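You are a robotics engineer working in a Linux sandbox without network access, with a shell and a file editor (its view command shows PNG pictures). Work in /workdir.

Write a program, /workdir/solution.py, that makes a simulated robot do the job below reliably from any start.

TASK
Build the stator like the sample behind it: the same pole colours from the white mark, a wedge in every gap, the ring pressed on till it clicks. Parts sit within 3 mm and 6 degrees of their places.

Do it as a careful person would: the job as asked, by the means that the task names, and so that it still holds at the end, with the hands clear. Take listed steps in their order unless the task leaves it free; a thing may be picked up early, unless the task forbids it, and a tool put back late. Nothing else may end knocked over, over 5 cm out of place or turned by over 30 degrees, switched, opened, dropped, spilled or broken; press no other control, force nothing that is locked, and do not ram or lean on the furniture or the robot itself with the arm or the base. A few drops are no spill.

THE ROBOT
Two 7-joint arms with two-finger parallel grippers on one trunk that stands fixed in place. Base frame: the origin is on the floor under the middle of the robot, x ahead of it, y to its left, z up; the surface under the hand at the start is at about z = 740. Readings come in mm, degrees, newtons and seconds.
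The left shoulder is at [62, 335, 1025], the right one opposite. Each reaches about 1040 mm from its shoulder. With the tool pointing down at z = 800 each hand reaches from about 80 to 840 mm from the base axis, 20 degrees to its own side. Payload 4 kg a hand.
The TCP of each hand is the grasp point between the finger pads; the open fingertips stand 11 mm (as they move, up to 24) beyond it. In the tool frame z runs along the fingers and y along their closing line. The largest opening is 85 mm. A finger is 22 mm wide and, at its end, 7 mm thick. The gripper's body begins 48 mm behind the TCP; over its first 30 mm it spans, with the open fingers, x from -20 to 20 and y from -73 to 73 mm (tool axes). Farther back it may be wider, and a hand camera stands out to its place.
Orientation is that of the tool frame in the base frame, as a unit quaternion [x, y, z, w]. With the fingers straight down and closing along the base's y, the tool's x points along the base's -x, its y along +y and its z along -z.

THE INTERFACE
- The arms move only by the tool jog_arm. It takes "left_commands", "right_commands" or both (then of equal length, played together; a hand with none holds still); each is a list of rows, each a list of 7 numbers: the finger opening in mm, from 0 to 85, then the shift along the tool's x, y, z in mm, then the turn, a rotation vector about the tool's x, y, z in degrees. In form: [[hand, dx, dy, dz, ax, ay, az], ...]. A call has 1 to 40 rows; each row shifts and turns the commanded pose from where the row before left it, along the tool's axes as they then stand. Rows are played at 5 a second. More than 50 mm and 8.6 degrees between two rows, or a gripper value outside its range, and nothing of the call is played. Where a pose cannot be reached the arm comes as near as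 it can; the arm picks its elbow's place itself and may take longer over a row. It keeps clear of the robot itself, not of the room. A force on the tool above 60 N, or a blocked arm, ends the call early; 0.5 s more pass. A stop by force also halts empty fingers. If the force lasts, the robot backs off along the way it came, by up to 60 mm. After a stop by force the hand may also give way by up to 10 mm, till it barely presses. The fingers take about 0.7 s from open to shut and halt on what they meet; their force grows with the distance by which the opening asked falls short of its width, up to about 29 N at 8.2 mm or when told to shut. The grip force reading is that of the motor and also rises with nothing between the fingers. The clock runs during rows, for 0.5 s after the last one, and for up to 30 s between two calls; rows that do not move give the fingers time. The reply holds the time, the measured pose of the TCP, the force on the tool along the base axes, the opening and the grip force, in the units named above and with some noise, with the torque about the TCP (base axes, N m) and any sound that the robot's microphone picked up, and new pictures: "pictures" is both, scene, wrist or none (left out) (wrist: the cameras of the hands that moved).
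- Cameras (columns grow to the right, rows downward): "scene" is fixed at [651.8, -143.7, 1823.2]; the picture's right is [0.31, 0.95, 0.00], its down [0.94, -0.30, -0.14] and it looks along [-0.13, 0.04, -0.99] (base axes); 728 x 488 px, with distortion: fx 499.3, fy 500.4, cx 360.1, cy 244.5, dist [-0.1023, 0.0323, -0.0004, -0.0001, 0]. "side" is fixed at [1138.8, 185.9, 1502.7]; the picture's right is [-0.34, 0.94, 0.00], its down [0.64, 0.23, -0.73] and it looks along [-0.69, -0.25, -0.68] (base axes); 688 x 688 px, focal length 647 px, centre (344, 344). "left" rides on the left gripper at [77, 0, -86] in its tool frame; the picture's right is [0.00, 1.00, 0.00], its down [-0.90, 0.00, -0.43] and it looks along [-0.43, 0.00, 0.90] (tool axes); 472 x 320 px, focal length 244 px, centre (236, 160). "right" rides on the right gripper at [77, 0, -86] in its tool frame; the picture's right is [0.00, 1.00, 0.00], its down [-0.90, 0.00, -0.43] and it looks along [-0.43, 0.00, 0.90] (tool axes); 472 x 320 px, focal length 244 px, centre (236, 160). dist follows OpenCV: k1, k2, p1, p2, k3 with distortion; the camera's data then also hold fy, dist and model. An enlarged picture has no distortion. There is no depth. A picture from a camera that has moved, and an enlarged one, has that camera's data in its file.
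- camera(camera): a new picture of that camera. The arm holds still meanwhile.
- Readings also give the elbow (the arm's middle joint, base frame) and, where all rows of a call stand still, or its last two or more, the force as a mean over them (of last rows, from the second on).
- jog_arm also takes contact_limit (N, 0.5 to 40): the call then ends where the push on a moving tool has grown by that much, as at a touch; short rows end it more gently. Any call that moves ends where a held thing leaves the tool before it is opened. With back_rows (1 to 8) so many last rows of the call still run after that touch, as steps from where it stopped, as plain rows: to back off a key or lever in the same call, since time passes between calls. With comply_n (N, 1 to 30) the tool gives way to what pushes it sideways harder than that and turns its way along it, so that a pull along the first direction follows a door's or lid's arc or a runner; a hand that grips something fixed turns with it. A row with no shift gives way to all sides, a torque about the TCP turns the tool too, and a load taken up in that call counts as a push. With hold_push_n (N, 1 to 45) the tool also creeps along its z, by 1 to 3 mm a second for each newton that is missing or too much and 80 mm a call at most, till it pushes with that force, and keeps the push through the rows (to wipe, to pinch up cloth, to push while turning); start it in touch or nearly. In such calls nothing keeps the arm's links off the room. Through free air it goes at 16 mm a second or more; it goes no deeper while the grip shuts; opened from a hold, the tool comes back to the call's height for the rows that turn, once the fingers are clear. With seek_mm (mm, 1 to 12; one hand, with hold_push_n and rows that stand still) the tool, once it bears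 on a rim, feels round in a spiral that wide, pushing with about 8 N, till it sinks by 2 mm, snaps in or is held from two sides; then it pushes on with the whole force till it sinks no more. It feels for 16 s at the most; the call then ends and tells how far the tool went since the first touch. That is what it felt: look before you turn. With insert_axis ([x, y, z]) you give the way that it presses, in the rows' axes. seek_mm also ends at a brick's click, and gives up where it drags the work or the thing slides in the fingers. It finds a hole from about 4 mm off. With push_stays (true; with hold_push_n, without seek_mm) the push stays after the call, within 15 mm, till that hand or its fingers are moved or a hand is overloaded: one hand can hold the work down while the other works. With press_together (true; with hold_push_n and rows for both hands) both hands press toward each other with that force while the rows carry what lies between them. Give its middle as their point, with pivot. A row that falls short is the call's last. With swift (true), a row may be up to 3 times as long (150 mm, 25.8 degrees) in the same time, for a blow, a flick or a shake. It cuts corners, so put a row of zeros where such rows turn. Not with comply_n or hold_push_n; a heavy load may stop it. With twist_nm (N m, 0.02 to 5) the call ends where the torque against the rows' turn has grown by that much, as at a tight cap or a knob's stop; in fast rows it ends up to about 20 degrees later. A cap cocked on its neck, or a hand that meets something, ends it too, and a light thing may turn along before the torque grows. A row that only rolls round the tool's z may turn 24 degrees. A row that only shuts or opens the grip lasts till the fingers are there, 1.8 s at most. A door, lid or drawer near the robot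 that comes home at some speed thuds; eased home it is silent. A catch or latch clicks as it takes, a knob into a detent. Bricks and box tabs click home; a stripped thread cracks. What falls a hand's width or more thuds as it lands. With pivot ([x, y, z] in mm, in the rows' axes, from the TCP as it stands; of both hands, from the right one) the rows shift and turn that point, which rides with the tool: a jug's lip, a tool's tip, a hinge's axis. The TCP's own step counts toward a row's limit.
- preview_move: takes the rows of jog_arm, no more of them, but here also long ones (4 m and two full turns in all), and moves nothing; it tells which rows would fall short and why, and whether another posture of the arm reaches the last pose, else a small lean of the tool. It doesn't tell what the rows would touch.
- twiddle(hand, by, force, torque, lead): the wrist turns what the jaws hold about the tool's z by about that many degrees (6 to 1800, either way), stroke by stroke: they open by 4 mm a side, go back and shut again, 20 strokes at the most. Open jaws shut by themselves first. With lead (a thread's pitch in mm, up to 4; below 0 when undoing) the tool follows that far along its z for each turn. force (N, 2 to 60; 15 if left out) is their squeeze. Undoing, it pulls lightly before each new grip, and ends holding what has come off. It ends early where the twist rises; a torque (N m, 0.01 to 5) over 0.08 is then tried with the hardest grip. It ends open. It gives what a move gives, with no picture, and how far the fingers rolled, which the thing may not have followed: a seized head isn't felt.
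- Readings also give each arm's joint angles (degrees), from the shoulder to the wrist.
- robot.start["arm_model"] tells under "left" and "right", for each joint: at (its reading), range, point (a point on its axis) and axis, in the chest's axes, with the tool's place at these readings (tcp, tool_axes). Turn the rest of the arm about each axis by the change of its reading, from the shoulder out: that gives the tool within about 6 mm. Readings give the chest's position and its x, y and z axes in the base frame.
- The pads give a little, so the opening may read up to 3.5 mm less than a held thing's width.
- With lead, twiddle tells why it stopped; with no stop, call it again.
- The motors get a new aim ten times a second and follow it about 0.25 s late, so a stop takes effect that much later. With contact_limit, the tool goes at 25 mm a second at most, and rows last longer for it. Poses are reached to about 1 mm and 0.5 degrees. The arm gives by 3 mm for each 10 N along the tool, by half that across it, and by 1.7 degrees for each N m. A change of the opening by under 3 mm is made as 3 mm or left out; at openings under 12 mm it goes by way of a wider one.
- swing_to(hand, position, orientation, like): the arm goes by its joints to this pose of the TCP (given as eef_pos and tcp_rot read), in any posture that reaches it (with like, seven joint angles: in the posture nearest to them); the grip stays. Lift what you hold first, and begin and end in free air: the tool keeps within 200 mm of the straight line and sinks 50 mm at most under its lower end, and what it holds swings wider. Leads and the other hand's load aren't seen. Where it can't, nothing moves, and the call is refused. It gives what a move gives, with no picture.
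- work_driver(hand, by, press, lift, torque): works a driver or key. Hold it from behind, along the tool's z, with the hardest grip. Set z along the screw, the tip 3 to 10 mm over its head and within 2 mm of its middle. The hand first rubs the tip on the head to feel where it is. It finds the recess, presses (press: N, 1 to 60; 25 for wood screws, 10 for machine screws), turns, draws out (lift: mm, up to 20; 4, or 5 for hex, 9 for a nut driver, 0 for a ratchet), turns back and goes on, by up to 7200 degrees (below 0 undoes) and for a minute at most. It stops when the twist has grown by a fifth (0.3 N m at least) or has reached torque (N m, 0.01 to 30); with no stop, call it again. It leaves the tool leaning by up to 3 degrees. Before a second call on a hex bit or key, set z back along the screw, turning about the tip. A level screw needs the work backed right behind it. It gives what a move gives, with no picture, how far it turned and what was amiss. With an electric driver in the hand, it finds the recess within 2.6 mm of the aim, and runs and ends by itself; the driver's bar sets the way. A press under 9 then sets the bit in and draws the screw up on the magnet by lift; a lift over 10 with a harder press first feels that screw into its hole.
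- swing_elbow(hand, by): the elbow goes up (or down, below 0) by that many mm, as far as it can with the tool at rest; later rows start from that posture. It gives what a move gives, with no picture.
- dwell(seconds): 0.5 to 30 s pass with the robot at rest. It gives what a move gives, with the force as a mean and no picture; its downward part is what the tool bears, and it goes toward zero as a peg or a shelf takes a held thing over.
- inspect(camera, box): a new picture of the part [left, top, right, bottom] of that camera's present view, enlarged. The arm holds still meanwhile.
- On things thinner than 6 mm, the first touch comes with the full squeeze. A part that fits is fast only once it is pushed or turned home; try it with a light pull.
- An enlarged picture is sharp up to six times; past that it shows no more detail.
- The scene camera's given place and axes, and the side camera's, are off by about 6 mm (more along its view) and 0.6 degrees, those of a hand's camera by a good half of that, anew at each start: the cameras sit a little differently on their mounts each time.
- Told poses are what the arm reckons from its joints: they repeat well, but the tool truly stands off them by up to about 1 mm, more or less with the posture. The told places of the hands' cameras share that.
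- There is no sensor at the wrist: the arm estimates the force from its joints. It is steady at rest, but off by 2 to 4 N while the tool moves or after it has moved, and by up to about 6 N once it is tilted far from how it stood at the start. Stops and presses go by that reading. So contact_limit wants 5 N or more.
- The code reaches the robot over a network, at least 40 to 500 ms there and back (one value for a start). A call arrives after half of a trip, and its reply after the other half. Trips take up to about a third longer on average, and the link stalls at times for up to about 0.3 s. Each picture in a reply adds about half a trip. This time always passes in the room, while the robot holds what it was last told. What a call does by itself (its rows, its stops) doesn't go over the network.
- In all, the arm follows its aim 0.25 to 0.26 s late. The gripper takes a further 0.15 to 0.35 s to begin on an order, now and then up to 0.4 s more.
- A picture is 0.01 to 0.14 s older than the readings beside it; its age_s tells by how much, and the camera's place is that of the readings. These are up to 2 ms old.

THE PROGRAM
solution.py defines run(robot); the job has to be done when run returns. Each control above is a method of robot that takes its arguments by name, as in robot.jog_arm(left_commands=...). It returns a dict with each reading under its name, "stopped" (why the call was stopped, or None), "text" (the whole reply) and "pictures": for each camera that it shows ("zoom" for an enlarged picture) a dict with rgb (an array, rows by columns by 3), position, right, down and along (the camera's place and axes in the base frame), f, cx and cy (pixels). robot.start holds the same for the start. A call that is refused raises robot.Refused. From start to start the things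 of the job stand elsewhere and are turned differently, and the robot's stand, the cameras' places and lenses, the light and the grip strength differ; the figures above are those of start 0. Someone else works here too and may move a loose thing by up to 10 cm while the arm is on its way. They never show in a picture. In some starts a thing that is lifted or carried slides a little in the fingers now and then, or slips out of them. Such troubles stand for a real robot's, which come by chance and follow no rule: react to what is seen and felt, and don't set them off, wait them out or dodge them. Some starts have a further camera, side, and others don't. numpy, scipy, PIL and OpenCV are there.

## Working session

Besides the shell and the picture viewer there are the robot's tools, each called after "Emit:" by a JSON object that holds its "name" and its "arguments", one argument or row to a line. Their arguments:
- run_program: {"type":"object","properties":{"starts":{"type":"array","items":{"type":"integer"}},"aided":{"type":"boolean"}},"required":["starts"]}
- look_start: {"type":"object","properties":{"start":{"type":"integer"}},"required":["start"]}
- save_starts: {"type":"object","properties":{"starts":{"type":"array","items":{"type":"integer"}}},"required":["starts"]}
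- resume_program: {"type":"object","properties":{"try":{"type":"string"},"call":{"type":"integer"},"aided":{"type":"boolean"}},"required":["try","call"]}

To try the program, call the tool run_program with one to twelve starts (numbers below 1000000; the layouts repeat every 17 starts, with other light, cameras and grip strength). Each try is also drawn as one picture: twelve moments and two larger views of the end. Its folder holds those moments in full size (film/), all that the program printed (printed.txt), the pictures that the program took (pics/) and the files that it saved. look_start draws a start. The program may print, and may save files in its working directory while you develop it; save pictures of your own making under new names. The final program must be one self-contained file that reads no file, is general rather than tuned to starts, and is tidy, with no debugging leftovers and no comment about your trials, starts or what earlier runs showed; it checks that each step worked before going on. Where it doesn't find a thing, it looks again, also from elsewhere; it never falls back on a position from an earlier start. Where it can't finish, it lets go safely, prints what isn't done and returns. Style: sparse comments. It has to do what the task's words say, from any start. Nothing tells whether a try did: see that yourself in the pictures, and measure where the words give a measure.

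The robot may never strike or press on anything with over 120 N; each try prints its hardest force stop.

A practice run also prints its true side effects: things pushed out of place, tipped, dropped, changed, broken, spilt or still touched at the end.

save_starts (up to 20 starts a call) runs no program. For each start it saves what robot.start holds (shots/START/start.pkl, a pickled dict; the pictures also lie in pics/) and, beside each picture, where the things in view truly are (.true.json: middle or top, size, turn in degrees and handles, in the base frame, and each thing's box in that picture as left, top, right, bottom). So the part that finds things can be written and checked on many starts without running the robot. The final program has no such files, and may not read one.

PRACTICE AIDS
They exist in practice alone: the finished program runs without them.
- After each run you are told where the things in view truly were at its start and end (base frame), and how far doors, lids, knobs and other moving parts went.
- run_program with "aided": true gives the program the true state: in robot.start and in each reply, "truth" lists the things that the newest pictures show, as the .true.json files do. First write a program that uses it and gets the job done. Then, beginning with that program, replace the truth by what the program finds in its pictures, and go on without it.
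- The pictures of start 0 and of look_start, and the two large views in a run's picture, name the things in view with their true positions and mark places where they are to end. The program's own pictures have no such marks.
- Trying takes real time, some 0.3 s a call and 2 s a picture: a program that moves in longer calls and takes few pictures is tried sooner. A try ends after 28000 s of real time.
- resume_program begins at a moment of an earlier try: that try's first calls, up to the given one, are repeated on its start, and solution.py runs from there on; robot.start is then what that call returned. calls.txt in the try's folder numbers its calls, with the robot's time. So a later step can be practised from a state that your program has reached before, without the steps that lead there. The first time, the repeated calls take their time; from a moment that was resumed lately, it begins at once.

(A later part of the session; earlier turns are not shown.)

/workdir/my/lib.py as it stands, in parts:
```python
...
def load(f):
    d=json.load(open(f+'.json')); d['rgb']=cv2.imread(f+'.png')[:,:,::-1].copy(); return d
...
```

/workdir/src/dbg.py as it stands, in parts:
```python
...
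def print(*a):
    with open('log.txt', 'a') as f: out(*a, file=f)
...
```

```bash
cd /workdir && cat src/dbg.py src/d_plan.py src/x_resume.py
```

```text
DBG = [0]
out = print
def print(*a):
    with open('log.txt', 'a') as f: out(*a, file=f)
def draw(view, items, name):
    im = cv2.resize(view.rgb[:, :, ::-1], None, fx=2, fy=2, interpolation=cv2.INTER_CUBIC)
    for shape, T in items:
        P = carry(T, shape.points)
        seen = view.shows(P, [i for i in items if i[1] is not T]) & shape.facing(T, view.eye)
        for u in view.project(P[seen]) * 2 - .5:
            cv2.circle(im, tuple((u * 8).astype(int).tolist()), 7, (255, 0, 255) if shape is WEDGE else (0, 255, 0), -1, cv2.LINE_AA, 3)
    DBG[0] += 1
    cv2.imwrite(f'd{DBG[0]:03d}_{name}.jpg', im)
    import pickle; pickle.dump((view.rgb, view.f, view.centre, view.told, view.T, [T for _, T in view.screens], [T for _, T in items], getattr(view, 'truth', None)), open(f'd{DBG[0]:03d}_{name}.pkl', 'wb'))
    print('      ->', DBG[0], name)
def show(T): return np.r_[T[:3, 3], turn_of(T)].round(2).tolist()
def said(A): return [l for l in A.reply['text'].split('\n') if not any(k in l for k in ('eef_pos','tcp_rot','contact_force','moment','grip_','joint ang','elbow','chest','time_s','allow a turn','mean force','truth'))]
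def error(arm, kind, P):
    T = [t for t in getattr(arm, 'truth', []) if kind in t['name']]
    if not T: return ''
    c = carry(P, (0, 0, {'wedge': 26, 'ring': 15.5}.get(kind, 33)))
    t = min(T, key=lambda t: np.linalg.norm(t['centre'] - c))
    return 'ERR %s %.0f tilt %s' % ((c - t['centre']).round(1).tolist(), wrap(yaw_of(P) - t['yaw']), t.get('tilt'))


# ---------------------------------------------------------------- planning

class Grip:
    """A tool pose in a part's frame, from the place of the fingertips."""

    def __init__(self, tip, yaw, pitch, width, spare, cost=0.0):
        self.T = tool(np.array(tip, float) + UP * 11 * abs(np.sin(np.radians(pitch))), yaw, pitch) @ frame((0, 0, -fingertip(width)))
        self.width, self.opening = width, width + spare
        self.cost = cost + (min(pitch, 0) / 25) ** 2


def grips(kind, seating):
    """The ways to hold a part; with seating, only those that can put it in its seat."""
    if kind == 'ring':
        ways = [((s * TAB_R, 0, TAB_TOP - 9.5), 90, TAB_T, 16, 1.0) for s in (1, -1)]
        ways += [((s * (TAB_R + 2.5), 0, TAB_TOP - 15), 0, TAB_W, 14, 0.0) for s in (1, -1)]
    elif kind == 'wedge':
        ways = [((1.45, -3.3 * s, WEDGE_H - 15), 30 * s, 23.2, 15, 0.0) for s in (1, -1)]
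        ways += [((0, 0, WEDGE_H - 15), 90, WEDGE_L, 14, 1.5)]
    else:
        ways = [((0, 0, POLE_H - 11.3), 90, POLE_T, 18, 0.0)] + [((0, 0, POLE_H - 24), 0, POLE_W - 0.5, 16, 1.0)] * (not seating)
    return [Grip(tip, yaw + flip, pitch, width, spare, cost) for tip, yaw, width, spare, cost in ways
            for flip in (0, 180) for pitch in (0, 8, -8, 16, -16, 24, -24, 32, -32, 40)]


def hand_points(opening):
    """Points over the outside of the fingers, the gripper and its camera."""
    w, tip = opening / 2, fingertip(opening)
    boxes = [((-11, 0, 11), (s * w, s * (w + 7.5)), (tip, tip - 12, tip - 24)) for s in (1, -1)]
    boxes += [((-14, 14), (s * w, s * (w + 12), s * (w + 22)), (tip - 26, -25)) for s in (1, -1)]
    boxes += [((-38, -20, 20, 38), range(-73, 74, 18), (-48, -85)), ((45, 60, 80, 100), (-24, 0, 24), (-66, -90, -112))]
    return np.vstack([np.stack(np.meshgrid(*box), -1).reshape(-1, 3) for box in boxes])


def clearance(points, posts, floor):
    """The least distance of the points from the floor and from posts (x, y, radius, top)."""
    posts = np.reshape(posts, (-1, 4))
    beside = np.linalg.norm(points[:, None, :2] - posts[:, :2], axis=2) - posts[:, 2]
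    return min(np.maximum(beside, points[:, 2:] - posts[:, 3]).min(initial=np.inf), points[:, 2].min() - floor)


def crowding(T, opening, posts, floor):
    room = clearance(carry(T, hand_points(opening)), posts, floor)
    return np.inf if room < -4 else (max(0, 7 - room) / 3) ** 2


def viewpoints(arm, target, distance, posts):
    """Tool poses that aim the hand camera at the target: (strain, pose, bearing of the eye, slant)."""
    axis = heading(bearing(arm.shoulder - target) + 90)
    found = []
    for lean in range(0, 50, 8):
        for yaw in range(0, 360, 15):
            T = frame(turn=axis * lean) @ tool((0, 0, 0), yaw)
            eye = T @ LENS
            T = shifted(T, target - eye[:3, 2] * distance - eye[:3, 3])
            strain = arm.strain(T)
            if strain < np.inf and clearance(carry(T, hand_points(85)), posts, SAFE_Z) > 10:
                found.append((strain, T, bearing(-eye[:3, 2]), tilt_of(eye)))
    return found


def resumed(robot, folder, n, seated):
    import pickle
    first_reply = pickle.load(open(f'/workdir/shots/{n}/start.pkl', 'rb'))
    for k in ('arm_model', 'pictures'):
        if not robot.start.get(k): robot.start[k] = first_reply[k]
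    st = pickle.load(open(f'/workdir/runs/{folder}/state{seated}.pkl', 'rb'))
    job = Job(robot)
    mount, housing = st.pop('mount'), st.pop('housing')
    for a in job.arms:
        a.mount = mount[a.side]; job.housing[a] = housing[a.side]
    job.__dict__.update(st)
    return job
```

```bash
cd /workdir && cat src/e_job.py
```

```text
# ---------------------------------------------------------------- the job

class Load:
    """A part in a hand: its pose in the tool frame, and where it can be stood down."""

    def __init__(self, kind, grip, hold, stand):
        self.kind, self.shape, self.grip, self.hold, self.stand = kind, shape_of(kind), grip, hold, stand


class Job:
    def __init__(self, robot):
        self.robot = robot
        self.arms = [Arm(robot, 'left'), Arm(robot, 'right')]
        self.busy = list(self.arms)       # arms that are not parked
        self.housing = {}                 # its frame as each arm reckons it, x towards the mark
        self.centre = None
        self.sample = None
        self.offset = np.zeros(2)         # from the scene camera's places to the hands'
        self.floor = TABLE_Z
        self.loose = []                   # (kind, place) on the table
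        self.failed = []                  # (kind, place) where a part could not be taken
        self.spots = []                   # places where something was seen to stand
        self.todo = None                  # (kind, seat in the housing's frame)
        self.seated = []
        self.locked = False

    # ---- getting about

    def posts(self, skip=None):
        posts = [(*self.centre[:2, 3], 80, self.floor + RIM + 13), (*self.centre[:2, 3], 125, self.floor + 18)] if self.centre is not None else []
        if self.sample is not None:
            posts += [(*self.sample, 88, self.floor + 93)]
            posts += [(*(self.sample + heading(a)[:2] * 115), 42, self.floor + 165) for a in range(-75, 76, 15)]
        for kind, place in self.loose:
            if place is not skip:
                posts += [(*place, *{'wedge': (15, self.floor + WEDGE_H), 'ring': (80, self.floor + TAB_TOP)}.get(kind, (23, self.floor + POLE_H)))]
        return posts

    def travel(self, arm, T, opening=None, rest=2):
        """Goes up, across and down to T, with hand and load above everything on the table."""
        if arm not in self.busy:
            self.busy.append(arm)
        points = np.vstack([hand_points(arm.width), carry(arm.load.hold, arm.load.shape.corners)]) if arm.load else hand_points(85)
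        posts, low = self.posts(), min(T[2, 3], arm.aim[2, 3])
        for z in np.arange(low, low + 300, 12):
            way = [arm.reachable(at_height(pose, max(z, pose[2, 3]))) for pose in (arm.aim, T)]
            poses = [pose for _, pose, _ in arm.rows(way[1:], 25, 10, way[0])]
            if all(clearance(carry(pose, points), posts, SAFE_Z) > 8 for pose in poses + way[:1]):
                break
        if gap(way[0], arm.aim)[0] > 3 and opening not in (None, arm.opening):
            self.must(arm, arm.move(way[0], step=30))
        self.must(arm, arm.move(*way, T, opening=opening, step=32 if arm.load else 45, turn=6.5 if arm.load else 8, rest=rest))
        if rest and gap(arm.pose, T)[0] > 2.5:
            print('   off', show(inv(T) @ arm.pose))  #D
            arm.resync()
            self.must(arm, arm.move(T, step=15, rest=rest))

    def must(self, arm, went):
        self.check_load(arm)
        if not went:
            print('   stop', said(arm))  #D
            raise Trouble('the %s arm stopped on its way' % arm.side)

    def check_load(self, arm):
        if arm.load and arm.width < arm.load.grip.width - 5:
            print('   lost', said(arm), arm.width, (arm.pose - self.picked)[:3, 3], arm.reply['time_s'], arm.heard)  #D
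            kind, arm.load = arm.load.kind, None
            raise Trouble('the %s slipped out of the fingers' % name(kind))

    def park(self, arm):
        self.travel(arm, arm.home, rest=0)
        self.busy.remove(arm)

    def view_from(self, arms, target, distance, side=None, slant=30, twist=None):
        """Takes the hand camera that suits best to a view of the target; returns its arm."""
        options = []
        for arm in arms:
            for cost, T, eye_side, eye_slant in viewpoints(arm, np.array(target, float), distance, self.posts()):
                cost = 0.3 * cost + (0 if slant is None else (eye_slant - slant) / 8) ** 2
                cost += (0 if side is None else wrap(eye_side - side) / 20) ** 2
                cost += abs(arm.wound(T) - arm.yaw) / 200 if twist is None else ((arm.twist(T) - twist) / 15) ** 2
                options.append((cost, arm, T))
        for _, arm, T in sorted(options, key=first)[:12]:
            self.clear_for(arm)
            if arm.can(T):
                self.travel(arm, T, opening=85)
                return arm
        raise Trouble('no hand camera can be brought to look at %d, %d' % (target[0], target[1]))

    def clear_for(self, arm):
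        for other in self.busy[:]:
            if other is not arm:
                self.park(other)

    def built(self, H):
        return [(shape_of(kind), H @ seat) for kind, seat in self.seated]

    # ---- looking

    def survey(self):
        """Finds the housing, the sample and the loose parts from above."""
        self.clear_for(None)
        seen = Overview(self.robot.camera(camera='scene')['pictures']['scene'])
        housing = seen.housing() if self.centre is None else seek(HOUSING, seen.view, [self.centre], 36)
        if housing is None:
            raise Trouble('the housing is not to be seen')
        if self.centre is None:
            self.centre = housing
        if self.todo is None:
            self.offset = (self.centre - housing)[:2, 3]
        here = self.centre[:2, 3] - self.offset
        sample_place = seen.sample_stator(here)
        if sample_place is None:
            raise Trouble('the sample is not to be seen')
        self.sample = sample_place + self.offset
        self.loose = [(kind, p + self.offset) for kind in COLOURS + ('wedge',) for p in seen.parts(kind, here, sample_place)]
        ring = seen.ring([here, sample_place])
        self.loose += [('ring', ring + self.offset)] if ring is not None else []
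        print('survey', self.offset.round(), self.sample.round(), [(k[0], *p.round().astype(int).tolist()) for k, p in self.loose])  #D

    def calibrate(self, arm):
        """Measures the housing from several sides, and with it how the hand camera sits."""
        rim, views = carry(self.centre, circle(HOUSING_R, 0)), []
        for twists in ((120, 40, -40, -120), (-80, 0, 80)):
            for twist in twists:
                self.view_from([arm], self.centre[:3, 3], 225, slant=None, twist=twist * -arm.sign)
                views.append(arm.look(rim, 40))
            for view in views:
                view.T = view.told
            T, share, mount = find_housing(views, self.centre)
            print(arm.side, 'housing', show(T), round(share, 2), 'mount', show(mount))  #D
            if share > 0.6:
                draw(views[0], [(HOUSING, T)], 'cal')  #D
                arm.mount, self.housing[arm] = mount, T
                self.centre, self.floor = T, T[2, 3] - RIM
                return
        raise Trouble('the housing could not be measured')

    def find_housing_mark(self):
        for side in (180, 120, 240, 60, 300, 0):
            arm = self.view_from(self.arms, self.centre[:3, 3] - 15 * UP, 250, side, 48)
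            H = self.housing[arm]
            view = arm.look(carry(H, circle(HOUSING_R, -15)), 20)
            angle = find_mark(view, H[:2, 3], H[2, 3], yaw_of(H) + np.arange(0, 360, 60))
            print('mark', angle); draw(view, [(HOUSING, H)], 'mark')  #D
            if angle is not None:
                self.housing = {a: T @ spin(angle - yaw_of(H)) for a, T in self.housing.items()}
                return
        raise Trouble("the housing's white mark was not found")

    def read_sample(self):
        """The sample's pole colours, anticlockwise from its white mark."""
        rim = self.floor + RIM
        for side in (180, 135, 225, 160, 200, 90, 270):
            arm = self.view_from(self.arms, (*self.sample, rim - 10), 290, side, 43)
            view = arm.look(circle(RING_OUT, rim - 10) + (*self.sample, 0), 45)
            ring, share = find_ring(view, self.sample, 40, rim - RING_SEAT, tabs=False)
            mark = find_mark(view, ring[:2, 3], rim, np.arange(0, 360, 1.0))
            print('sample', show(ring), round(share, 2), mark); draw(view, [(RING, ring)], 'sample')  #D
            if share > 0.4 and mark is not None:
                amounts = pole_colours(view, ring[:2, 3], rim, mark + np.arange(0, 360, 60))
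                print(amounts.astype(float).round(2).tolist())  #D
                second, most = np.sort(amounts, 1)[:, 1:].T
                if (most > 0.2).all() and (most > 2 * second).all():
                    return [COLOURS[i] for i in amounts.argmax(1)]
            self.survey()
        raise Trouble('the sample could not be read')

    def locate(self, arm, kind, place):
        """The pose of the part that stands near the place, from a look of the hand camera."""
        target = np.array([*place, self.floor + (10 if kind == 'ring' else 32)])
        if kind == 'ring':
            self.view_from([arm], target, 250, slant=28)
            view = arm.look(circle(RING_OUT, 0) + target, 35)
            P, merit = find_ring(view, place, 30, self.floor)
            print('  locate ring', show(P), round(merit, 2), error(arm, kind, P)); draw(view, [(RING, P)], 'ring')  #D
            return P if merit > 0.5 else None
        views, side = [], None
        for _ in range(3):
            self.view_from([arm], target, 200, side, 38)
            views.append(arm.look(target + block((-25, 25), (-25, 25), (-32, 34)), 18))
            P, merit, lead = find_part(views, kind, place, 22, self.floor)
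            print('  locate', kind, P is not None and show(P), round(merit, 2), round(lead, 2), P is not None and error(arm, kind, P)); draw(views[-1], [(shape_of(kind), P)] * (P is not None), 'find')  #D
            if merit < 0.55:
                return None
            if merit > 0.7 and lead > 0.04:
                return P
            place, side = P[:2, 3], bearing(views[-1].eye - target) + 100
        return P if merit > 0.65 else None

    # ---- handling

    def plan(self, arm, kind, P, goals, place, seating):
        """The best grip that takes the part from P to one of the goals, and that goal; None if there is none."""
        around = self.posts(place)
        there = [p for p in around if not seating or apart(p, goals[0][:2, 3]) > 70]
        options = []
        for grip in grips(kind, seating):
            T = P @ grip.T
            cost = grip.cost + (arm.strain(T) + arm.strain(raised(T, 95))) / 2
            if cost < np.inf:
                cost += crowding(T, grip.opening, around, self.floor)
                for goal in goals:
                    end = goal @ grip.T
                    strain = (arm.strain(end) + arm.strain(raised(end, 85))) / 2
                    if cost + strain < np.inf:
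                        options.append((cost + strain + crowding(end, grip.opening, there, self.floor), grip, goal))
        for cost, grip, goal in sorted(options, key=first)[:10]:
            if cost < np.inf and arm.can(raised(P @ grip.T, 95), P @ grip.T, raised(P @ grip.T, 95), raised(goal @ grip.T, 85), goal @ grip.T):
                print('  plan', round(cost, 1), 'w', grip.width, 'tilt', round(tilt_of(grip.T)), 'twist', round(arm.twist(P @ grip.T)), round(arm.twist(goal @ grip.T)))  #D
                return grip, goal
            print('  plan refused', round(cost, 1), round(arm.twist(P @ grip.T)), round(arm.twist(goal @ grip.T)))  #D
        return None

    def pick(self, arm, kind, P, grip):
        shape = shape_of(kind)
        self.travel(arm, raised(P @ grip.T, 42), opening=grip.opening)
        view = arm.look(carry(P, shape.corners), 15)
        P, share, _ = fit(shape, P, [view], [2, 2, 0.7, 0.1, 0.1, 3], [2, 1.2, 0.8, 0.5, 0.4])
        cover = 1.0 if kind == 'ring' else Stencil(view, kind, P[:3, 3]).overlap(P)
        print('  hover', show(P), round(share, 2), round(cover, 2), error(arm, kind, P)); draw(view, [(shape, P)], 'hover')  #D
        if share < 0.45 or cover < 0.65:
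            raise Trouble('the %s is no longer where it was seen' % name(kind))
        T = P @ grip.T
        self.must(arm, arm.move(raised(T, 28), T, step=8, contact_limit=8, rest=1))
        width = arm.grip(0, 4)
        print('  grip', width, arm.force, show(inv(T) @ arm.pose), arm.reply['time_s'])  #D
        if abs(width - grip.width) > 3.5:
            arm.grip(grip.opening)
            raise Trouble('the grip on the %s is not right' % name(kind))
        arm.load = Load(kind, grip, inv(arm.pose) @ P, P)
        self.picked = arm.pose  #D

    def measure(self, arm):
        """Finds how the load sits in the hand; returns the housing's pose in the same picture."""
        load, H = arm.load, self.housing[arm]
        P = arm.pose @ load.hold
        view = arm.look(carry(P, load.shape.corners), 28)
        print('  predicted', error(arm, load.kind, P), arm.reply['time_s'])  #D
        P, merit = find_held(view, load.kind, P, arm.pose, [H @ seat for kind, seat in self.seated if kind == load.kind])
        screens = [(load.shape, P)] + self.built(H)
        seen, share, _ = fit(HOUSING, H, [view], [1, 1, 0.7, 0.1, 0.1, 0.3], [1, 0.6, 0.4], screens=screens)
        print('  measure', show(inv(arm.pose @ load.hold) @ P), round(merit, 2), 'H', show(inv(H) @ seen), round(share, 2), arm.width, arm.force, error(arm, load.kind, P)); draw(view, [(HOUSING, seen)] + screens, 'held')  #D
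        if merit < (0.4 if load.kind == 'ring' else 0.65):
            raise Trouble('it is unclear how the %s sits in the fingers' % name(load.kind))
        load.hold = inv(arm.pose) @ P
        return seen if share > 0.6 else H

    def insert(self, arm, seat):
        """Lowers the load into its seat as far as the fingers can go, and lets go."""
        load = arm.load
        inward, over = {'wedge': (0.3, 15.5), 'ring': (0, 1)}.get(load.kind, (0.4, 2))
        for limit, x, y in ((15, 0, 0), (20, 0, 0), (20, 0.9, 1), (20, 0.9, -1), (20, -0.8, 0)):
            for _ in range(3):
                self.travel(arm, at_height(self.housing[arm] @ seat, SAFE_Z + 10) @ inv(load.hold))
                before, H = load.hold, self.measure(arm)
                if max(gap(before, load.hold)) < 4:
                    break
            goal = H @ seat @ frame((x - inward, y, 0))
            lowest = carry(goal @ inv(load.hold), hand_points(arm.width))[:, 2].min()
            stop = max(2, H[2, 3] + over - lowest)
            went = arm.move(at_height(goal, SAFE_Z + 2) @ inv(load.hold), raised(goal, stop) @ inv(load.hold), step=5, contact_limit=limit, rest=1)
            print('  down', went, round(stop, 1), show(inv(goal) @ arm.pose @ load.hold), arm.force, arm.width, '' if went else said(arm))  #D
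            self.check_load(arm)
            if (arm.pose @ load.hold)[2, 3] - goal[2, 3] < stop + (2.5 if load.kind == 'ring' else 6):
                arm.release(load.grip.width + 10)
                return
        raise Trouble('the %s does not go in' % name(load.kind))

    def standing_out(self, arm, kind, seat):
        """How far the part stands over its seat; None if it is not there."""
        shape, H = shape_of(kind), self.housing[arm]
        view = arm.look(carry(H @ seat, shape.corners), 15)
        screens = [(HOUSING, H)] + self.built(H)
        results = []
        for height in range(0, 37, 4):
            P, share, _ = fit(shape, raised(H @ seat, height), [view], [0.7, 0.7, 3, 1, 1, 1], [2, 1.2, 0.8, 0.5], screens=screens)
            results.append((share, P))
            if share > 0.8:
                break
        share, P = max(results, key=first)
        print('  seated', show(inv(H @ seat) @ P), round(share, 2), len(results), error(arm, kind, P), said(arm)); draw(view, [(shape, P)] + screens, 'seated')  #D
        return (P - H @ seat)[2, 3] if share > 0.45 else None

    def press_poses(self, arm):
        """Poses for the shut fingers on the ring's tab on the arm's side, the best first."""
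        H = self.housing[arm]
        outward = H[:3, 1] * np.sign(H[1, 1]) * arm.sign
        tab = H[:3, 3] + outward * TAB_R + UP * (TAB_TOP - RING_SEAT)
        options = []
        for direction in (bearing(outward), bearing(arm.shoulder - tab)):
            for lean in range(0, 31, 6):
                for yaw in range(-30, 31, 15):
                    T = frame(tab, heading(direction + 90) * lean) @ tool((0, 0, 0), bearing(-outward) + yaw)
                    T = raised(T @ frame((0, 0, -fingertip(0))), 7 * np.sin(np.radians(lean)))
                    room = ((carry(T, hand_points(0)) - H[:3, 3]) @ outward).min()
                    options.append((arm.strain(raised(T, 30)) + (max(0, 35 - room) / 5) ** 2, T))
        return [T for cost, T in sorted(options, key=first)[:8] if cost < np.inf]

    def press(self):
        """Presses both tabs of the ring at once; True if it clicked."""
        for arm in self.arms[::-1]:
            T = next((T for T in self.press_poses(arm) if arm.can(raised(T, 30), raised(T, -3))), None)
            if T is None:
                raise Trouble('the %s hand cannot reach the ring' % arm.side)
            print('  press', arm.side, round(tilt_of(T)), round(arm.twist(T)))  #D
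            self.travel(arm, raised(T, 16), opening=0)
        for arm in self.arms:
            arm.move(raised(arm.aim, -13), step=3, contact_limit=8)
            print('  touch', arm.side, arm.pose[:3, 3], arm.force)  #D
        for push in (22, 35):
            reply = self.robot.jog_arm(**{a.side + '_commands': a.still(10) for a in self.arms}, hold_push_n=push)
            for arm in self.arms:
                arm.read(reply)
                print('  push', push, arm.side, arm.pose[:3, 3], arm.force, said(arm))  #D
            if self.clicked():
                break
        rows = {a.side + '_commands': [[0.0, *(a.pose[2, :3] * 8), 0, 0, 0]] * 8 + a.still(2) for a in self.arms}
        reply = self.robot.jog_arm(**rows)
        for arm in self.arms:
            arm.read(reply)
            arm.resync()
        return self.clicked()

    def clicked(self):
        return any('snap' in sound or 'click' in sound for arm in self.arms for sound in arm.heard)

    def free_spots(self, skip):
        """Upright poses on the bare table, among the things seen on it, that suit both arms."""
        hull = cv2.convexHull(np.float32(self.spots))
        posts, found = self.posts(skip), []
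        for x in np.arange(-200, 200, 20.0) + self.centre[0, 3]:
            for y in np.arange(-400, 400, 20.0) + self.centre[1, 3]:
                room = clearance(np.array([[x, y, self.floor + 5]]), posts, -np.inf)
                if room > 35 and cv2.pointPolygonTest(hull, (x, y), True) > -5:
                    far = max(apart((x, y), a.shoulder) for a in self.arms)
                    found.append((max(far, 620) - 2 * min(room, 70), (x, y, self.floor)))
        return [spin(yaw, p) for _, p in sorted(found, key=first)[:1] for yaw in range(0, 360, 30)]

    def set_down(self, arm):
        load, goal = arm.load, arm.load.stand
        self.travel(arm, at_height(goal, SAFE_Z + 10) @ inv(load.hold))
        P = arm.pose @ load.hold
        P, merit = find_held(arm.look(carry(P, load.shape.corners), 28), load.kind, P, arm.pose, [])
        if merit > 0.6:
            load.hold = inv(arm.pose) @ P
        self.must(arm, arm.move(raised(goal, 20) @ inv(load.hold), step=20))
        arm.move(raised(goal, -3) @ inv(load.hold), step=3, contact_limit=6, rest=1)
        print('  set down', show(inv(goal) @ arm.pose @ load.hold), arm.force, round(merit, 2))  #D
        arm.release(load.grip.opening)
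        self.loose.insert(0, (load.kind, goal[:2, 3]))

    def choose(self, kind, seat):
        """The arm and the loose part that suit the seat best."""
        options, missing = [], sum(k == kind for k, _ in self.todo)
        for rank, place in enumerate(p for k, p in self.loose if k == kind):
            doubt = 50 * (rank >= missing) + 40 * sum(k == kind and apart(p, place) < 15 for k, p in self.failed)
            for arm in self.arms:
                at_seat = min(arm.strain(raised(self.housing[arm] @ seat, 60) @ g.T) for g in grips(kind, True))
                far = apart(place, arm.shoulder)
                options.append((min(at_seat, 30) + (max(0, far - 640) / 30) ** 2 + far / 1000 + doubt, (arm, place)))
        if not options:
            raise Trouble('no %s is to be seen' % name(kind))
        return min(options, key=first)[1]

    def fill(self, kind):
        """Brings a part to one of the open seats of its kind, or to where the other arm can take it over."""
        seats = [seat for k, seat in self.todo if k == kind]
        arm, place = self.choose(kind, seats[0])
        print(kind, 'to', round(yaw_of(seats[0])), 'by', arm.side, 'from', place.round(), 't', arm.reply['time_s'])  #D
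        self.failed.append((kind, place))
        P = self.locate(arm, kind, place)
        if P is None:
            raise Trouble('the %s is not where it was seen' % name(kind))
        self.spots.append(P[:2, 3])
        for seat in seats + [None]:
            goals = self.free_spots(place) if seat is None else [self.housing[arm] @ seat @ spin(a) for a in (0, 180)[:1 + (kind == 'ring')]]
            way = self.plan(arm, kind, P, goals, place, seat is not None)
            if way:
                break
        else:
            raise Trouble('the %s cannot be gripped' % name(kind))
        grip, goal = way
        self.pick(arm, kind, P, grip)
        self.failed.pop()
        self.loose = [item for item in self.loose if item[1] is not place]
        if seat is None:
            arm.load.stand = goal
            self.set_down(arm)
            return
        self.insert(arm, inv(self.housing[arm]) @ goal)
        if self.standing_out(arm, kind, inv(self.housing[arm]) @ goal) is None:
            out('NOT SEATED', kind)  #D
        self.seated.append((kind, seat))
        self.todo = [item for item in self.todo if item[1] is not seat]

    def recover(self):
        """Stands down what a hand holds and takes both hands out of the way."""
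        for arm in self.arms:
            if arm.load:
                self.set_down(arm)
        self.clear_for(None)

    def build(self):
        self.survey()
        for arm in self.arms:
            self.calibrate(arm)
        self.survey()
        self.spots = [p for kind, p in self.loose if kind in COLOURS] + list(carry(self.centre, circle(120, 0, 45))[:, :2])
        self.find_housing_mark()
        colours = self.read_sample()
        print(colours)  #D
        self.todo = [(c, spin(60 * k) @ frame((POLE_R, 0, -CORE_TOP))) for k, c in enumerate(colours)]
        self.todo.sort(key=lambda item: -apart((self.housing[self.arms[0]] @ item[1])[:2, 3], self.arms[0].shoulder))
        self.todo += [('wedge', spin(60 * k + 30) @ frame((WEDGE_R, 0, -CORE_TOP))) for k in range(6)]
        self.todo += [('ring', spin(90, (0, 0, -RING_SEAT)))]
        self.assemble()

    def assemble(self):
        tries = 0
        while self.todo:
            self.dump()  #D
            left = len(self.todo)
            try:
                self.fill(self.todo[0][0])
            except Trouble as trouble:
                print('TROUBLE', trouble, [(a.width, a.heard) for a in self.arms]); out(trouble, self.arms[0].reply['time_s'], self.arms[1].reply['time_s'])  #D
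                self.recover()
                self.survey()
            tries = 0 if len(self.todo) < left else tries + 1
            if tries > 2:
                raise Trouble('the %s could not be fitted' % name(self.todo[0][0]))
        print('heard', [a.heard for a in self.arms])  #D
        for arm in self.arms:
            arm.heard = []
        self.locked = self.press()
        out('CLICK', self.locked)  #D
    def dump(self):  #D
        import pickle; pickle.dump(dict({k: getattr(self, k) for k in ('floor', 'offset', 'seated', 'todo', 'sample', 'loose', 'spots', 'centre')}, housing={a.side: self.housing[a] for a in self.arms}, mount={a.side: a.mount for a in self.arms}), open('state%d.pkl' % len(self.seated), 'wb'))  #D


def name(kind):
    return kind + ' pole' if kind in COLOURS else kind


def run(robot):
    job = Job(robot)
    try:
        job.build()
    except Trouble as trouble:
        out('STOPPED', trouble)  #D
    try:
        job.recover()
    except Trouble as trouble:
        out('STOPPED', trouble)  #D
```

```bash
cd /workdir && ls runs | tail -30; ls my; cat my/lib.py my/ed.py my/mont.py; cat src/exp3.py; ls shots/9; ls runs/018_start9 | head -20
```

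```text
005_start0
007_start0
008_start0
009_start0
010_start0
011_start0
012_start0
013_start0
014_start1
014_start13
014_start14
014_start2
015_start14
016_start14
017_start14
017_start3
017_start4
017_start5
018_start10
018_start11
018_start12
018_start14
018_start15
018_start16
018_start17
018_start5
018_start6
018_start7
018_start8
018_start9
a.png
b.png
c.png
colstat.py
d001_cal5.jpg
d001_cal5.pkl
ed.py
geo
lib.py
lib0.py
lib1.py
m.png
m0.png
m1.png
m2.png
mask138.png
mask141.png
mask151.png
met.py
met2.py
met3.py
met4.py
mont.py
slides.py
sol_v1.py
t1.py
t2.py
t3.py
t4.py
t5.py
t6.py
t7.py
import sys, json, pickle, time, glob, os
sys.path.insert(0,'/workdir')
import solution
from solution import *
solution.print=print=out
def load(f):
    d=json.load(open(f+'.json')); d['rgb']=cv2.imread(f+'.png')[:,:,::-1].copy(); return d
def loadpk(f,width=None):
    rgb,ff,c,told,T,scr,items,*tr=pickle.load(open(f,"rb"))
    v=View(dict(rgb=rgb,f=ff,cx=c[0],cy=c[1],position=told[:3,3],right=told[:3,0],down=told[:3,1],along=told[:3,2]))
    v.T=T; v.hand=scr[0]; v.truth=tr[0] if tr else None
    if width is not None: v.screens=[(hand_shape(width),scr[0])]
    return v,items
os.chdir('/workdir/my')
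def sub(path, old, new, n=1):
    path='/workdir/src/'+path
    s=open(path).read(); assert s.count(old)==n, (path, old, s.count(old)); open(path,'w').write(s.replace(old,new))
import sys, cv2, numpy as np
out=sys.argv[1]; cols=int(sys.argv[2]); sc=float(sys.argv[3]); fs=sys.argv[4:]
ims=[cv2.imread(f) for f in fs]
ims=[cv2.resize(i,None,fx=sc,fy=sc,interpolation=cv2.INTER_CUBIC if sc>1 else cv2.INTER_AREA) for i in ims]
H=max(i.shape[0] for i in ims); W=max(i.shape[1] for i in ims)
rows=(len(ims)+cols-1)//cols
m=np.zeros((rows*H,cols*W,3),np.uint8)
for k,(i,f) in enumerate(zip(ims,fs)):
    cv2.putText(i,f.split('/')[-1][:-4],(4,16),0,0.5,(0,255,255),1)
    m[k//cols*H:k//cols*H+i.shape[0],k%cols*W:k%cols*W+i.shape[1]]=i
cv2.imwrite(out,m)


def run(robot):
    job = resumed(robot, '014_start14', 14)
    for arm in job.arms:
        arm.opening = 0 if arm.side == 'left' else 40
        y = arm.sign
        for T in (tool((604, -115, 1000), 90), tool((500, 300 * y, 1000), 150 * y), tool((500, 300 * y, 1000), 60 * y), tool((750, 300 * y, 1000), 240 * y),
                  tool((500, 600 * y, 1000), 180 * y), tool((600, 300 * y, 1000), 180 * y, 30), arm.home)[arm.side == 'right':]:
            arm.move(T, rest=2)
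            r = robot.inspect(camera=arm.side, box=[100, 60, 400, 264])
            C = View(r['pictures']['zoom']).told @ inv(LENS)
            print(arm.side, T[:3, 3], 'base', (C - arm.pose)[:3, 3].round(2), 'tool', show(inv(arm.pose) @ C), 'track', show(inv(T) @ arm.pose))
pics
start.pkl
calls.txt
d001_cal.jpg
d001_cal.pkl
d002_cal.jpg
d002_cal.pkl
d003_mark.jpg
d003_mark.pkl
d004_sample.jpg
d004_sample.pkl
d005_find.jpg
d005_find.pkl
d006_hover.jpg
d006_hover.pkl
d007_held.jpg
d007_held.pkl
d008_seated.jpg
d008_seated.pkl
d009_find.jpg
d009_find.pkl
d010_hover.jpg
```

View /workdir/start0/pics/000_side.png

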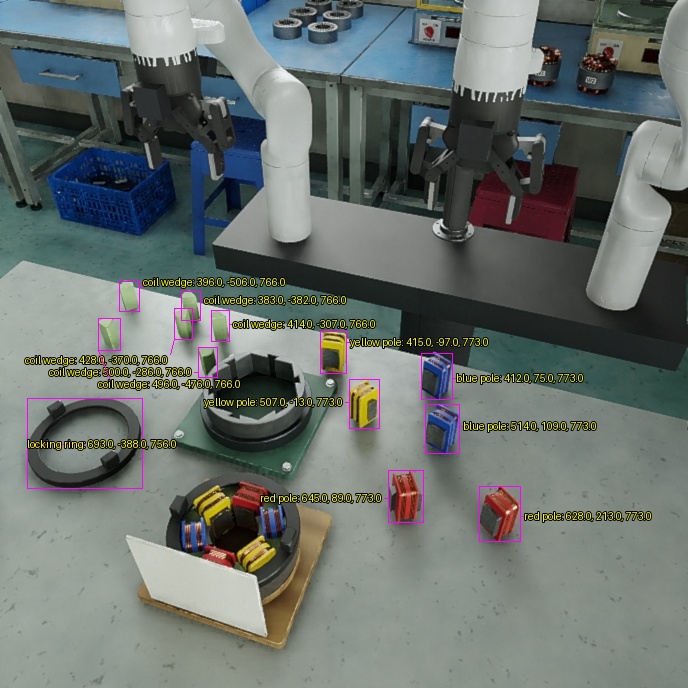

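```bash
cd /workdir && grep -v -e '->' -e '   view' runs/018_start16/log.txt | cut -c1-220 | tail -75; tail -30 runs/018_start16/calls.txt | cut -c1-200
```

```text
sample [788.03, 31.3, 801.6, 0.01, 0.01, 0.0] 0.78 146.0
[[0.99, 0.0, 0.0], [0.0, 0.99, 0.0], [0.0, 0.0, 0.9], [0.95, 0.0, 0.0], [0.0, 0.89, 0.0], [0.0, 0.0, 0.98]]
['red', 'yellow', 'blue', 'red', 'yellow', 'blue']
blue to 120 by left from [480. 315.] t 87.0
  locate blue [488.13, 304.91, 740.99, 0.01, -0.01, -168.65] 0.82 0.23 ERR [-0.9, -0.1, 1.0] -1 tilt 0
  plan refused 7.7 -85 95
  plan refused 9.0 -79 91
  plan refused 9.2 -90 99
  plan refused 9.3 95 -85
  plan refused 9.9 101 -89
  plan refused 12.9 -73 86
  plan refused 13.3 107 -94
  plan 7.8 w 24.8 tilt 32 twist -85 -120
  hover [488.82, 305.39, 741.02, 0.01, -0.01, -168.53] 0.99 0.94 ERR [-0.2, 0.4, 1.0] -1 tilt 0
  grip 25.2 [-1.2 -0.1  1.3] [1.07, -0.37, -0.03, 0.09, 0.27, 0.18] 104.7
  predicted ERR [-0.5, -0.2, 0.8] 0 tilt 0 109.4
    held [(0.93, 0.3, 0.4)]
  measure [-0.31, -0.04, -0.09, -0.1, -0.4, 0.01] 0.93 H [-0.01, 0.29, -0.1, -0.01, -0.01, -0.1] 0.92 25.2 [ 0.1  1.9 -3.9] ERR [-0.2, -0.7, 0.7] 0 tilt 0
  down False 2 [-0.87, -0.15, 38.29, 0.24, 0.07, -0.05] [ 0.5  2.2 -4.5] 25.2 ["stopped in row 13 (left hand): the force on the tool changed by as much as was asked; the commanded pose now lies on the row's line, as far 
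  predicted ERR [0.5, -1.2, 0.3] 0 tilt 0 115.2
    held [(0.94, 0.1, 0.0)]
  measure [0.02, -0.1, -0.1, -0.01, 0.01, -0.04] 0.94 H [-0.36, 0.21, -0.31, -0.01, -0.01, -0.12] 0.93 25.2 [ 0.7  1.3 -4.8] ERR [0.6, -1.1, 0.2] 0 tilt 0
  down True 2 [-0.17, -0.06, 1.08, -0.37, 0.07, 0.12] [-0.4  1.5 -3.7] 25.2 
  seated [-0.15, -0.02, 0.6, 0.03, -0.33, -0.03] 0.95 1 ERR [-0.5, -0.3, 0.6] 0 tilt 0 []
blue to 120 by left from [580. 312.] t 123.5
  locate blue [572.45, 314.64, 741.4, -0.0, 0.01, -139.69] 0.85 0.26 ERR [-1.5, -0.4, 1.4] 0 tilt 0
  plan refused 0.2 -33 78
  plan refused 0.6 -30 75
  plan refused 1.1 -38 82
  plan refused 1.8 -27 71
  plan refused 2.7 147 -102
  plan refused 2.8 -42 86
  plan refused 3.1 142 -98
  plan refused 3.6 150 -105
  plan refused 4.2 -24 68
  plan refused 4.5 138 -94
  plan 0.2 w 24.8 tilt 0 twist -33 -94
  hover [574.2, 314.94, 741.11, -0.01, 0.01, -139.35] 0.94 0.86 ERR [0.2, -0.1, 1.1] 1 tilt 0
  grip 25.2 [2.1 0.9 1.1] [-0.27, 0.05, 0.91, -0.25, -0.0, 0.09] 142.9
    held [(0.88, 0.7, 0.7)]
  set down [0.02, 0.93, 0.63, 0.29, 0.08, 0.13] [ 0.2  1.1 -0.9] 0.88
blue to 120 by left from [555. 230.] t 155.0
  locate blue [553.87, 228.37, 740.95, -0.0, -0.0, 149.91] 0.83 0.07 ERR [-1.1, -1.6, 1.0] -0 tilt 0
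  plan refused 0.0 86 -102
  plan refused 0.0 -94 78
  plan refused 0.3 91 -105
  plan refused 0.3 -99 82
  plan refused 0.4 -89 75
  plan refused 0.4 81 -98
  plan refused 1.3 97 -109
  plan refused 1.3 -103 86
  plan refused 1.7 -83 71
  plan refused 1.7 77 -94
  plan 0.0 w 24.8 tilt 0 twist 86 -64
  hover [554.85, 229.92, 741.05, 0.0, -0.0, 150.25] 0.99 0.91 ERR [-0.1, -0.1, 1.0] 0 tilt 0
  grip 25.2 [1.9 0.8 0.6] [-0.23, -0.16, 0.85, 0.1, 0.06, -0.16] 175.8
    held [(0.9, 0.8, 0.4)]
  set down [-0.17, 0.7, 0.15, 0.67, -0.0, 0.24] [ 0.5  1.2 -1.9] 0.9
blue to 120 by left from [555. 230.] t 190.8
  locate blue [554.34, 230.06, 740.8, 0.01, 0.0, 0.18] 0.82 0.07 ERR [-1.7, -0.9, 0.8] 0 tilt 0
  plan refused 0.0 -64 -102
  plan refused 0.0 116 78
  plan refused 0.3 -69 -105
  plan refused 0.4 111 75
  plan refused 0.4 121 82
  plan refused 0.4 -59 -98
  plan refused 1.3 -74 -109
  plan refused 1.6 126 86
  plan refused 1.7 106 71
  plan refused 1.7 -54 -94
  plan 0.0 w 24.8 tilt 0 twist -64 -64
  hover [555.0, 230.07, 740.95, 0.01, 0.01, 0.29] 0.99 0.9 ERR [-1.0, -0.9, 0.9] 0 tilt 0
  grip 25.2 [-0.9 -0.7  0.7] [0.05, 0.42, 0.55, 0.01, -0.15, 0.12] 209.3
    held [(0.91, 0.4, 0.8)]
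  set down [-0.05, -0.33, 0.35, 0.12, 0.19, -0.09] [ 1.  -0.1 -1.3] 0.91
109 182.9 s inspect
110 184.7 s jog_arm
111 187.3 s jog_arm
112 189.3 s jog_arm
113 190.8 s jog_arm
114 191.6 s preview_move
115 195.1 s jog_arm
116 195.4 s inspect
117 196.8 s preview_move
118 197.0 s preview_move
119 197.3 s preview_move
120 197.6 s preview_move
121 197.8 s preview_move
122 198.0 s preview_move
123 198.3 s preview_move
124 198.6 s preview_move
125 198.8 s preview_move
126 199.1 s preview_move
127 200.6 s preview_move
128 203.9 s jog_arm
129 204.2 s inspect
130 207.2 s jog_arm
131 209.3 s jog_arm
132 211.5 s jog_arm
133 211.7 s inspect
134 213.5 s jog_arm
135 216.2 s jog_arm
136 218.1 s jog_arm
137 219.7 s jog_arm
138 223.2 s jog_arm
```

```bash
cd /workdir && python - <<'E'
import pickle, numpy as np
np.set_printoptions(precision=3, suppress=True, linewidth=160)
s=pickle.load(open('shots/16/start.pkl','rb'))
for side in ('left','right'):
    m=s['arm_model'][side]
    for k,v in m.items(): print(side,k,np.array(v))
print(s['chest position'], s['chest axes'], s['left_elbow'], s['left_joint angles'], s['left_eef_pos'])
E
```

```text
left at [138.74 -45.81  81.75  88.04  45.65  97.41 126.89]
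left range [[-175.  175.]
 [-126.  126.]
 [-175.  175.]
 [   2.  145.]
 [-175.  175.]
 [-117.  117.]
 [-175.  175.]]
left point [[  60.   330.  -128.4]
 [  63.5  326.     0. ]
 [ 181.1  420.6  146.6]
 [ 290.6  517.9  297.8]
 [ 410.9  350.4  328.7]
 [ 473.8  266.2  342.2]
 [ 473.4  266.4  174.7]]
left axis [[ 0.     0.    -1.   ]
 [ 0.659 -0.752  0.   ]
 [ 0.539  0.473  0.697]
 [ 0.613  0.347 -0.71 ]
 [ 0.596 -0.793  0.127]
 [ 0.8    0.6   -0.   ]
 [-0.002  0.002 -1.   ]]
left slides [False False False False False False False]
left tcp [473.1 266.6  32.7]
left tool_axes [[-1.    -0.     0.002]
 [-0.     1.     0.002]
 [-0.002  0.002 -1.   ]]
right at [-14.7   28.55 -49.56  78.86  21.48  82.21 145.86]
right range [[-175.  175.]
 [-126.  126.]
 [-175.  175.]
 [   2.  145.]
 [-175.  175.]
 [-117.  117.]
 [-175.  175.]]
right point [[  60.  -330.  -128.4]
 [  58.6 -335.2    0. ]
 [ 154.3 -366.9  184.8]
 [ 248.4 -387.3  371.9]
 [ 416.2 -266.1  346.2]
 [ 502.9 -207.   332. ]
 [ 502.9 -206.6  164.5]]
right axis [[ 0.     0.     1.   ]
 [ 0.254  0.967  0.   ]
 [-0.462  0.121 -0.878]
 [-0.482  0.797  0.364]
 [-0.82  -0.557  0.134]
 [-0.562  0.827  0.001]
 [-0.001 -0.002  1.   ]]
right slides [False False False False False False False]
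right tcp [ 502.9 -206.4   22.5]
right tool_axes [[-1.    -0.001 -0.001]
 [-0.001  1.     0.002]
 [ 0.001  0.002 -1.   ]]
[-0.0, 0.0, 1024.8] [[1.0, 0.0, 0.0], [0.0, 1.0, 0.0], [0.0, 0.0, 1.0]] [291.0, 518.0, 1323.2] [138.7, -45.8, 81.8, 88.0, 45.7, 97.4, 126.9] [473.0, 266.7, 1057.4]
```

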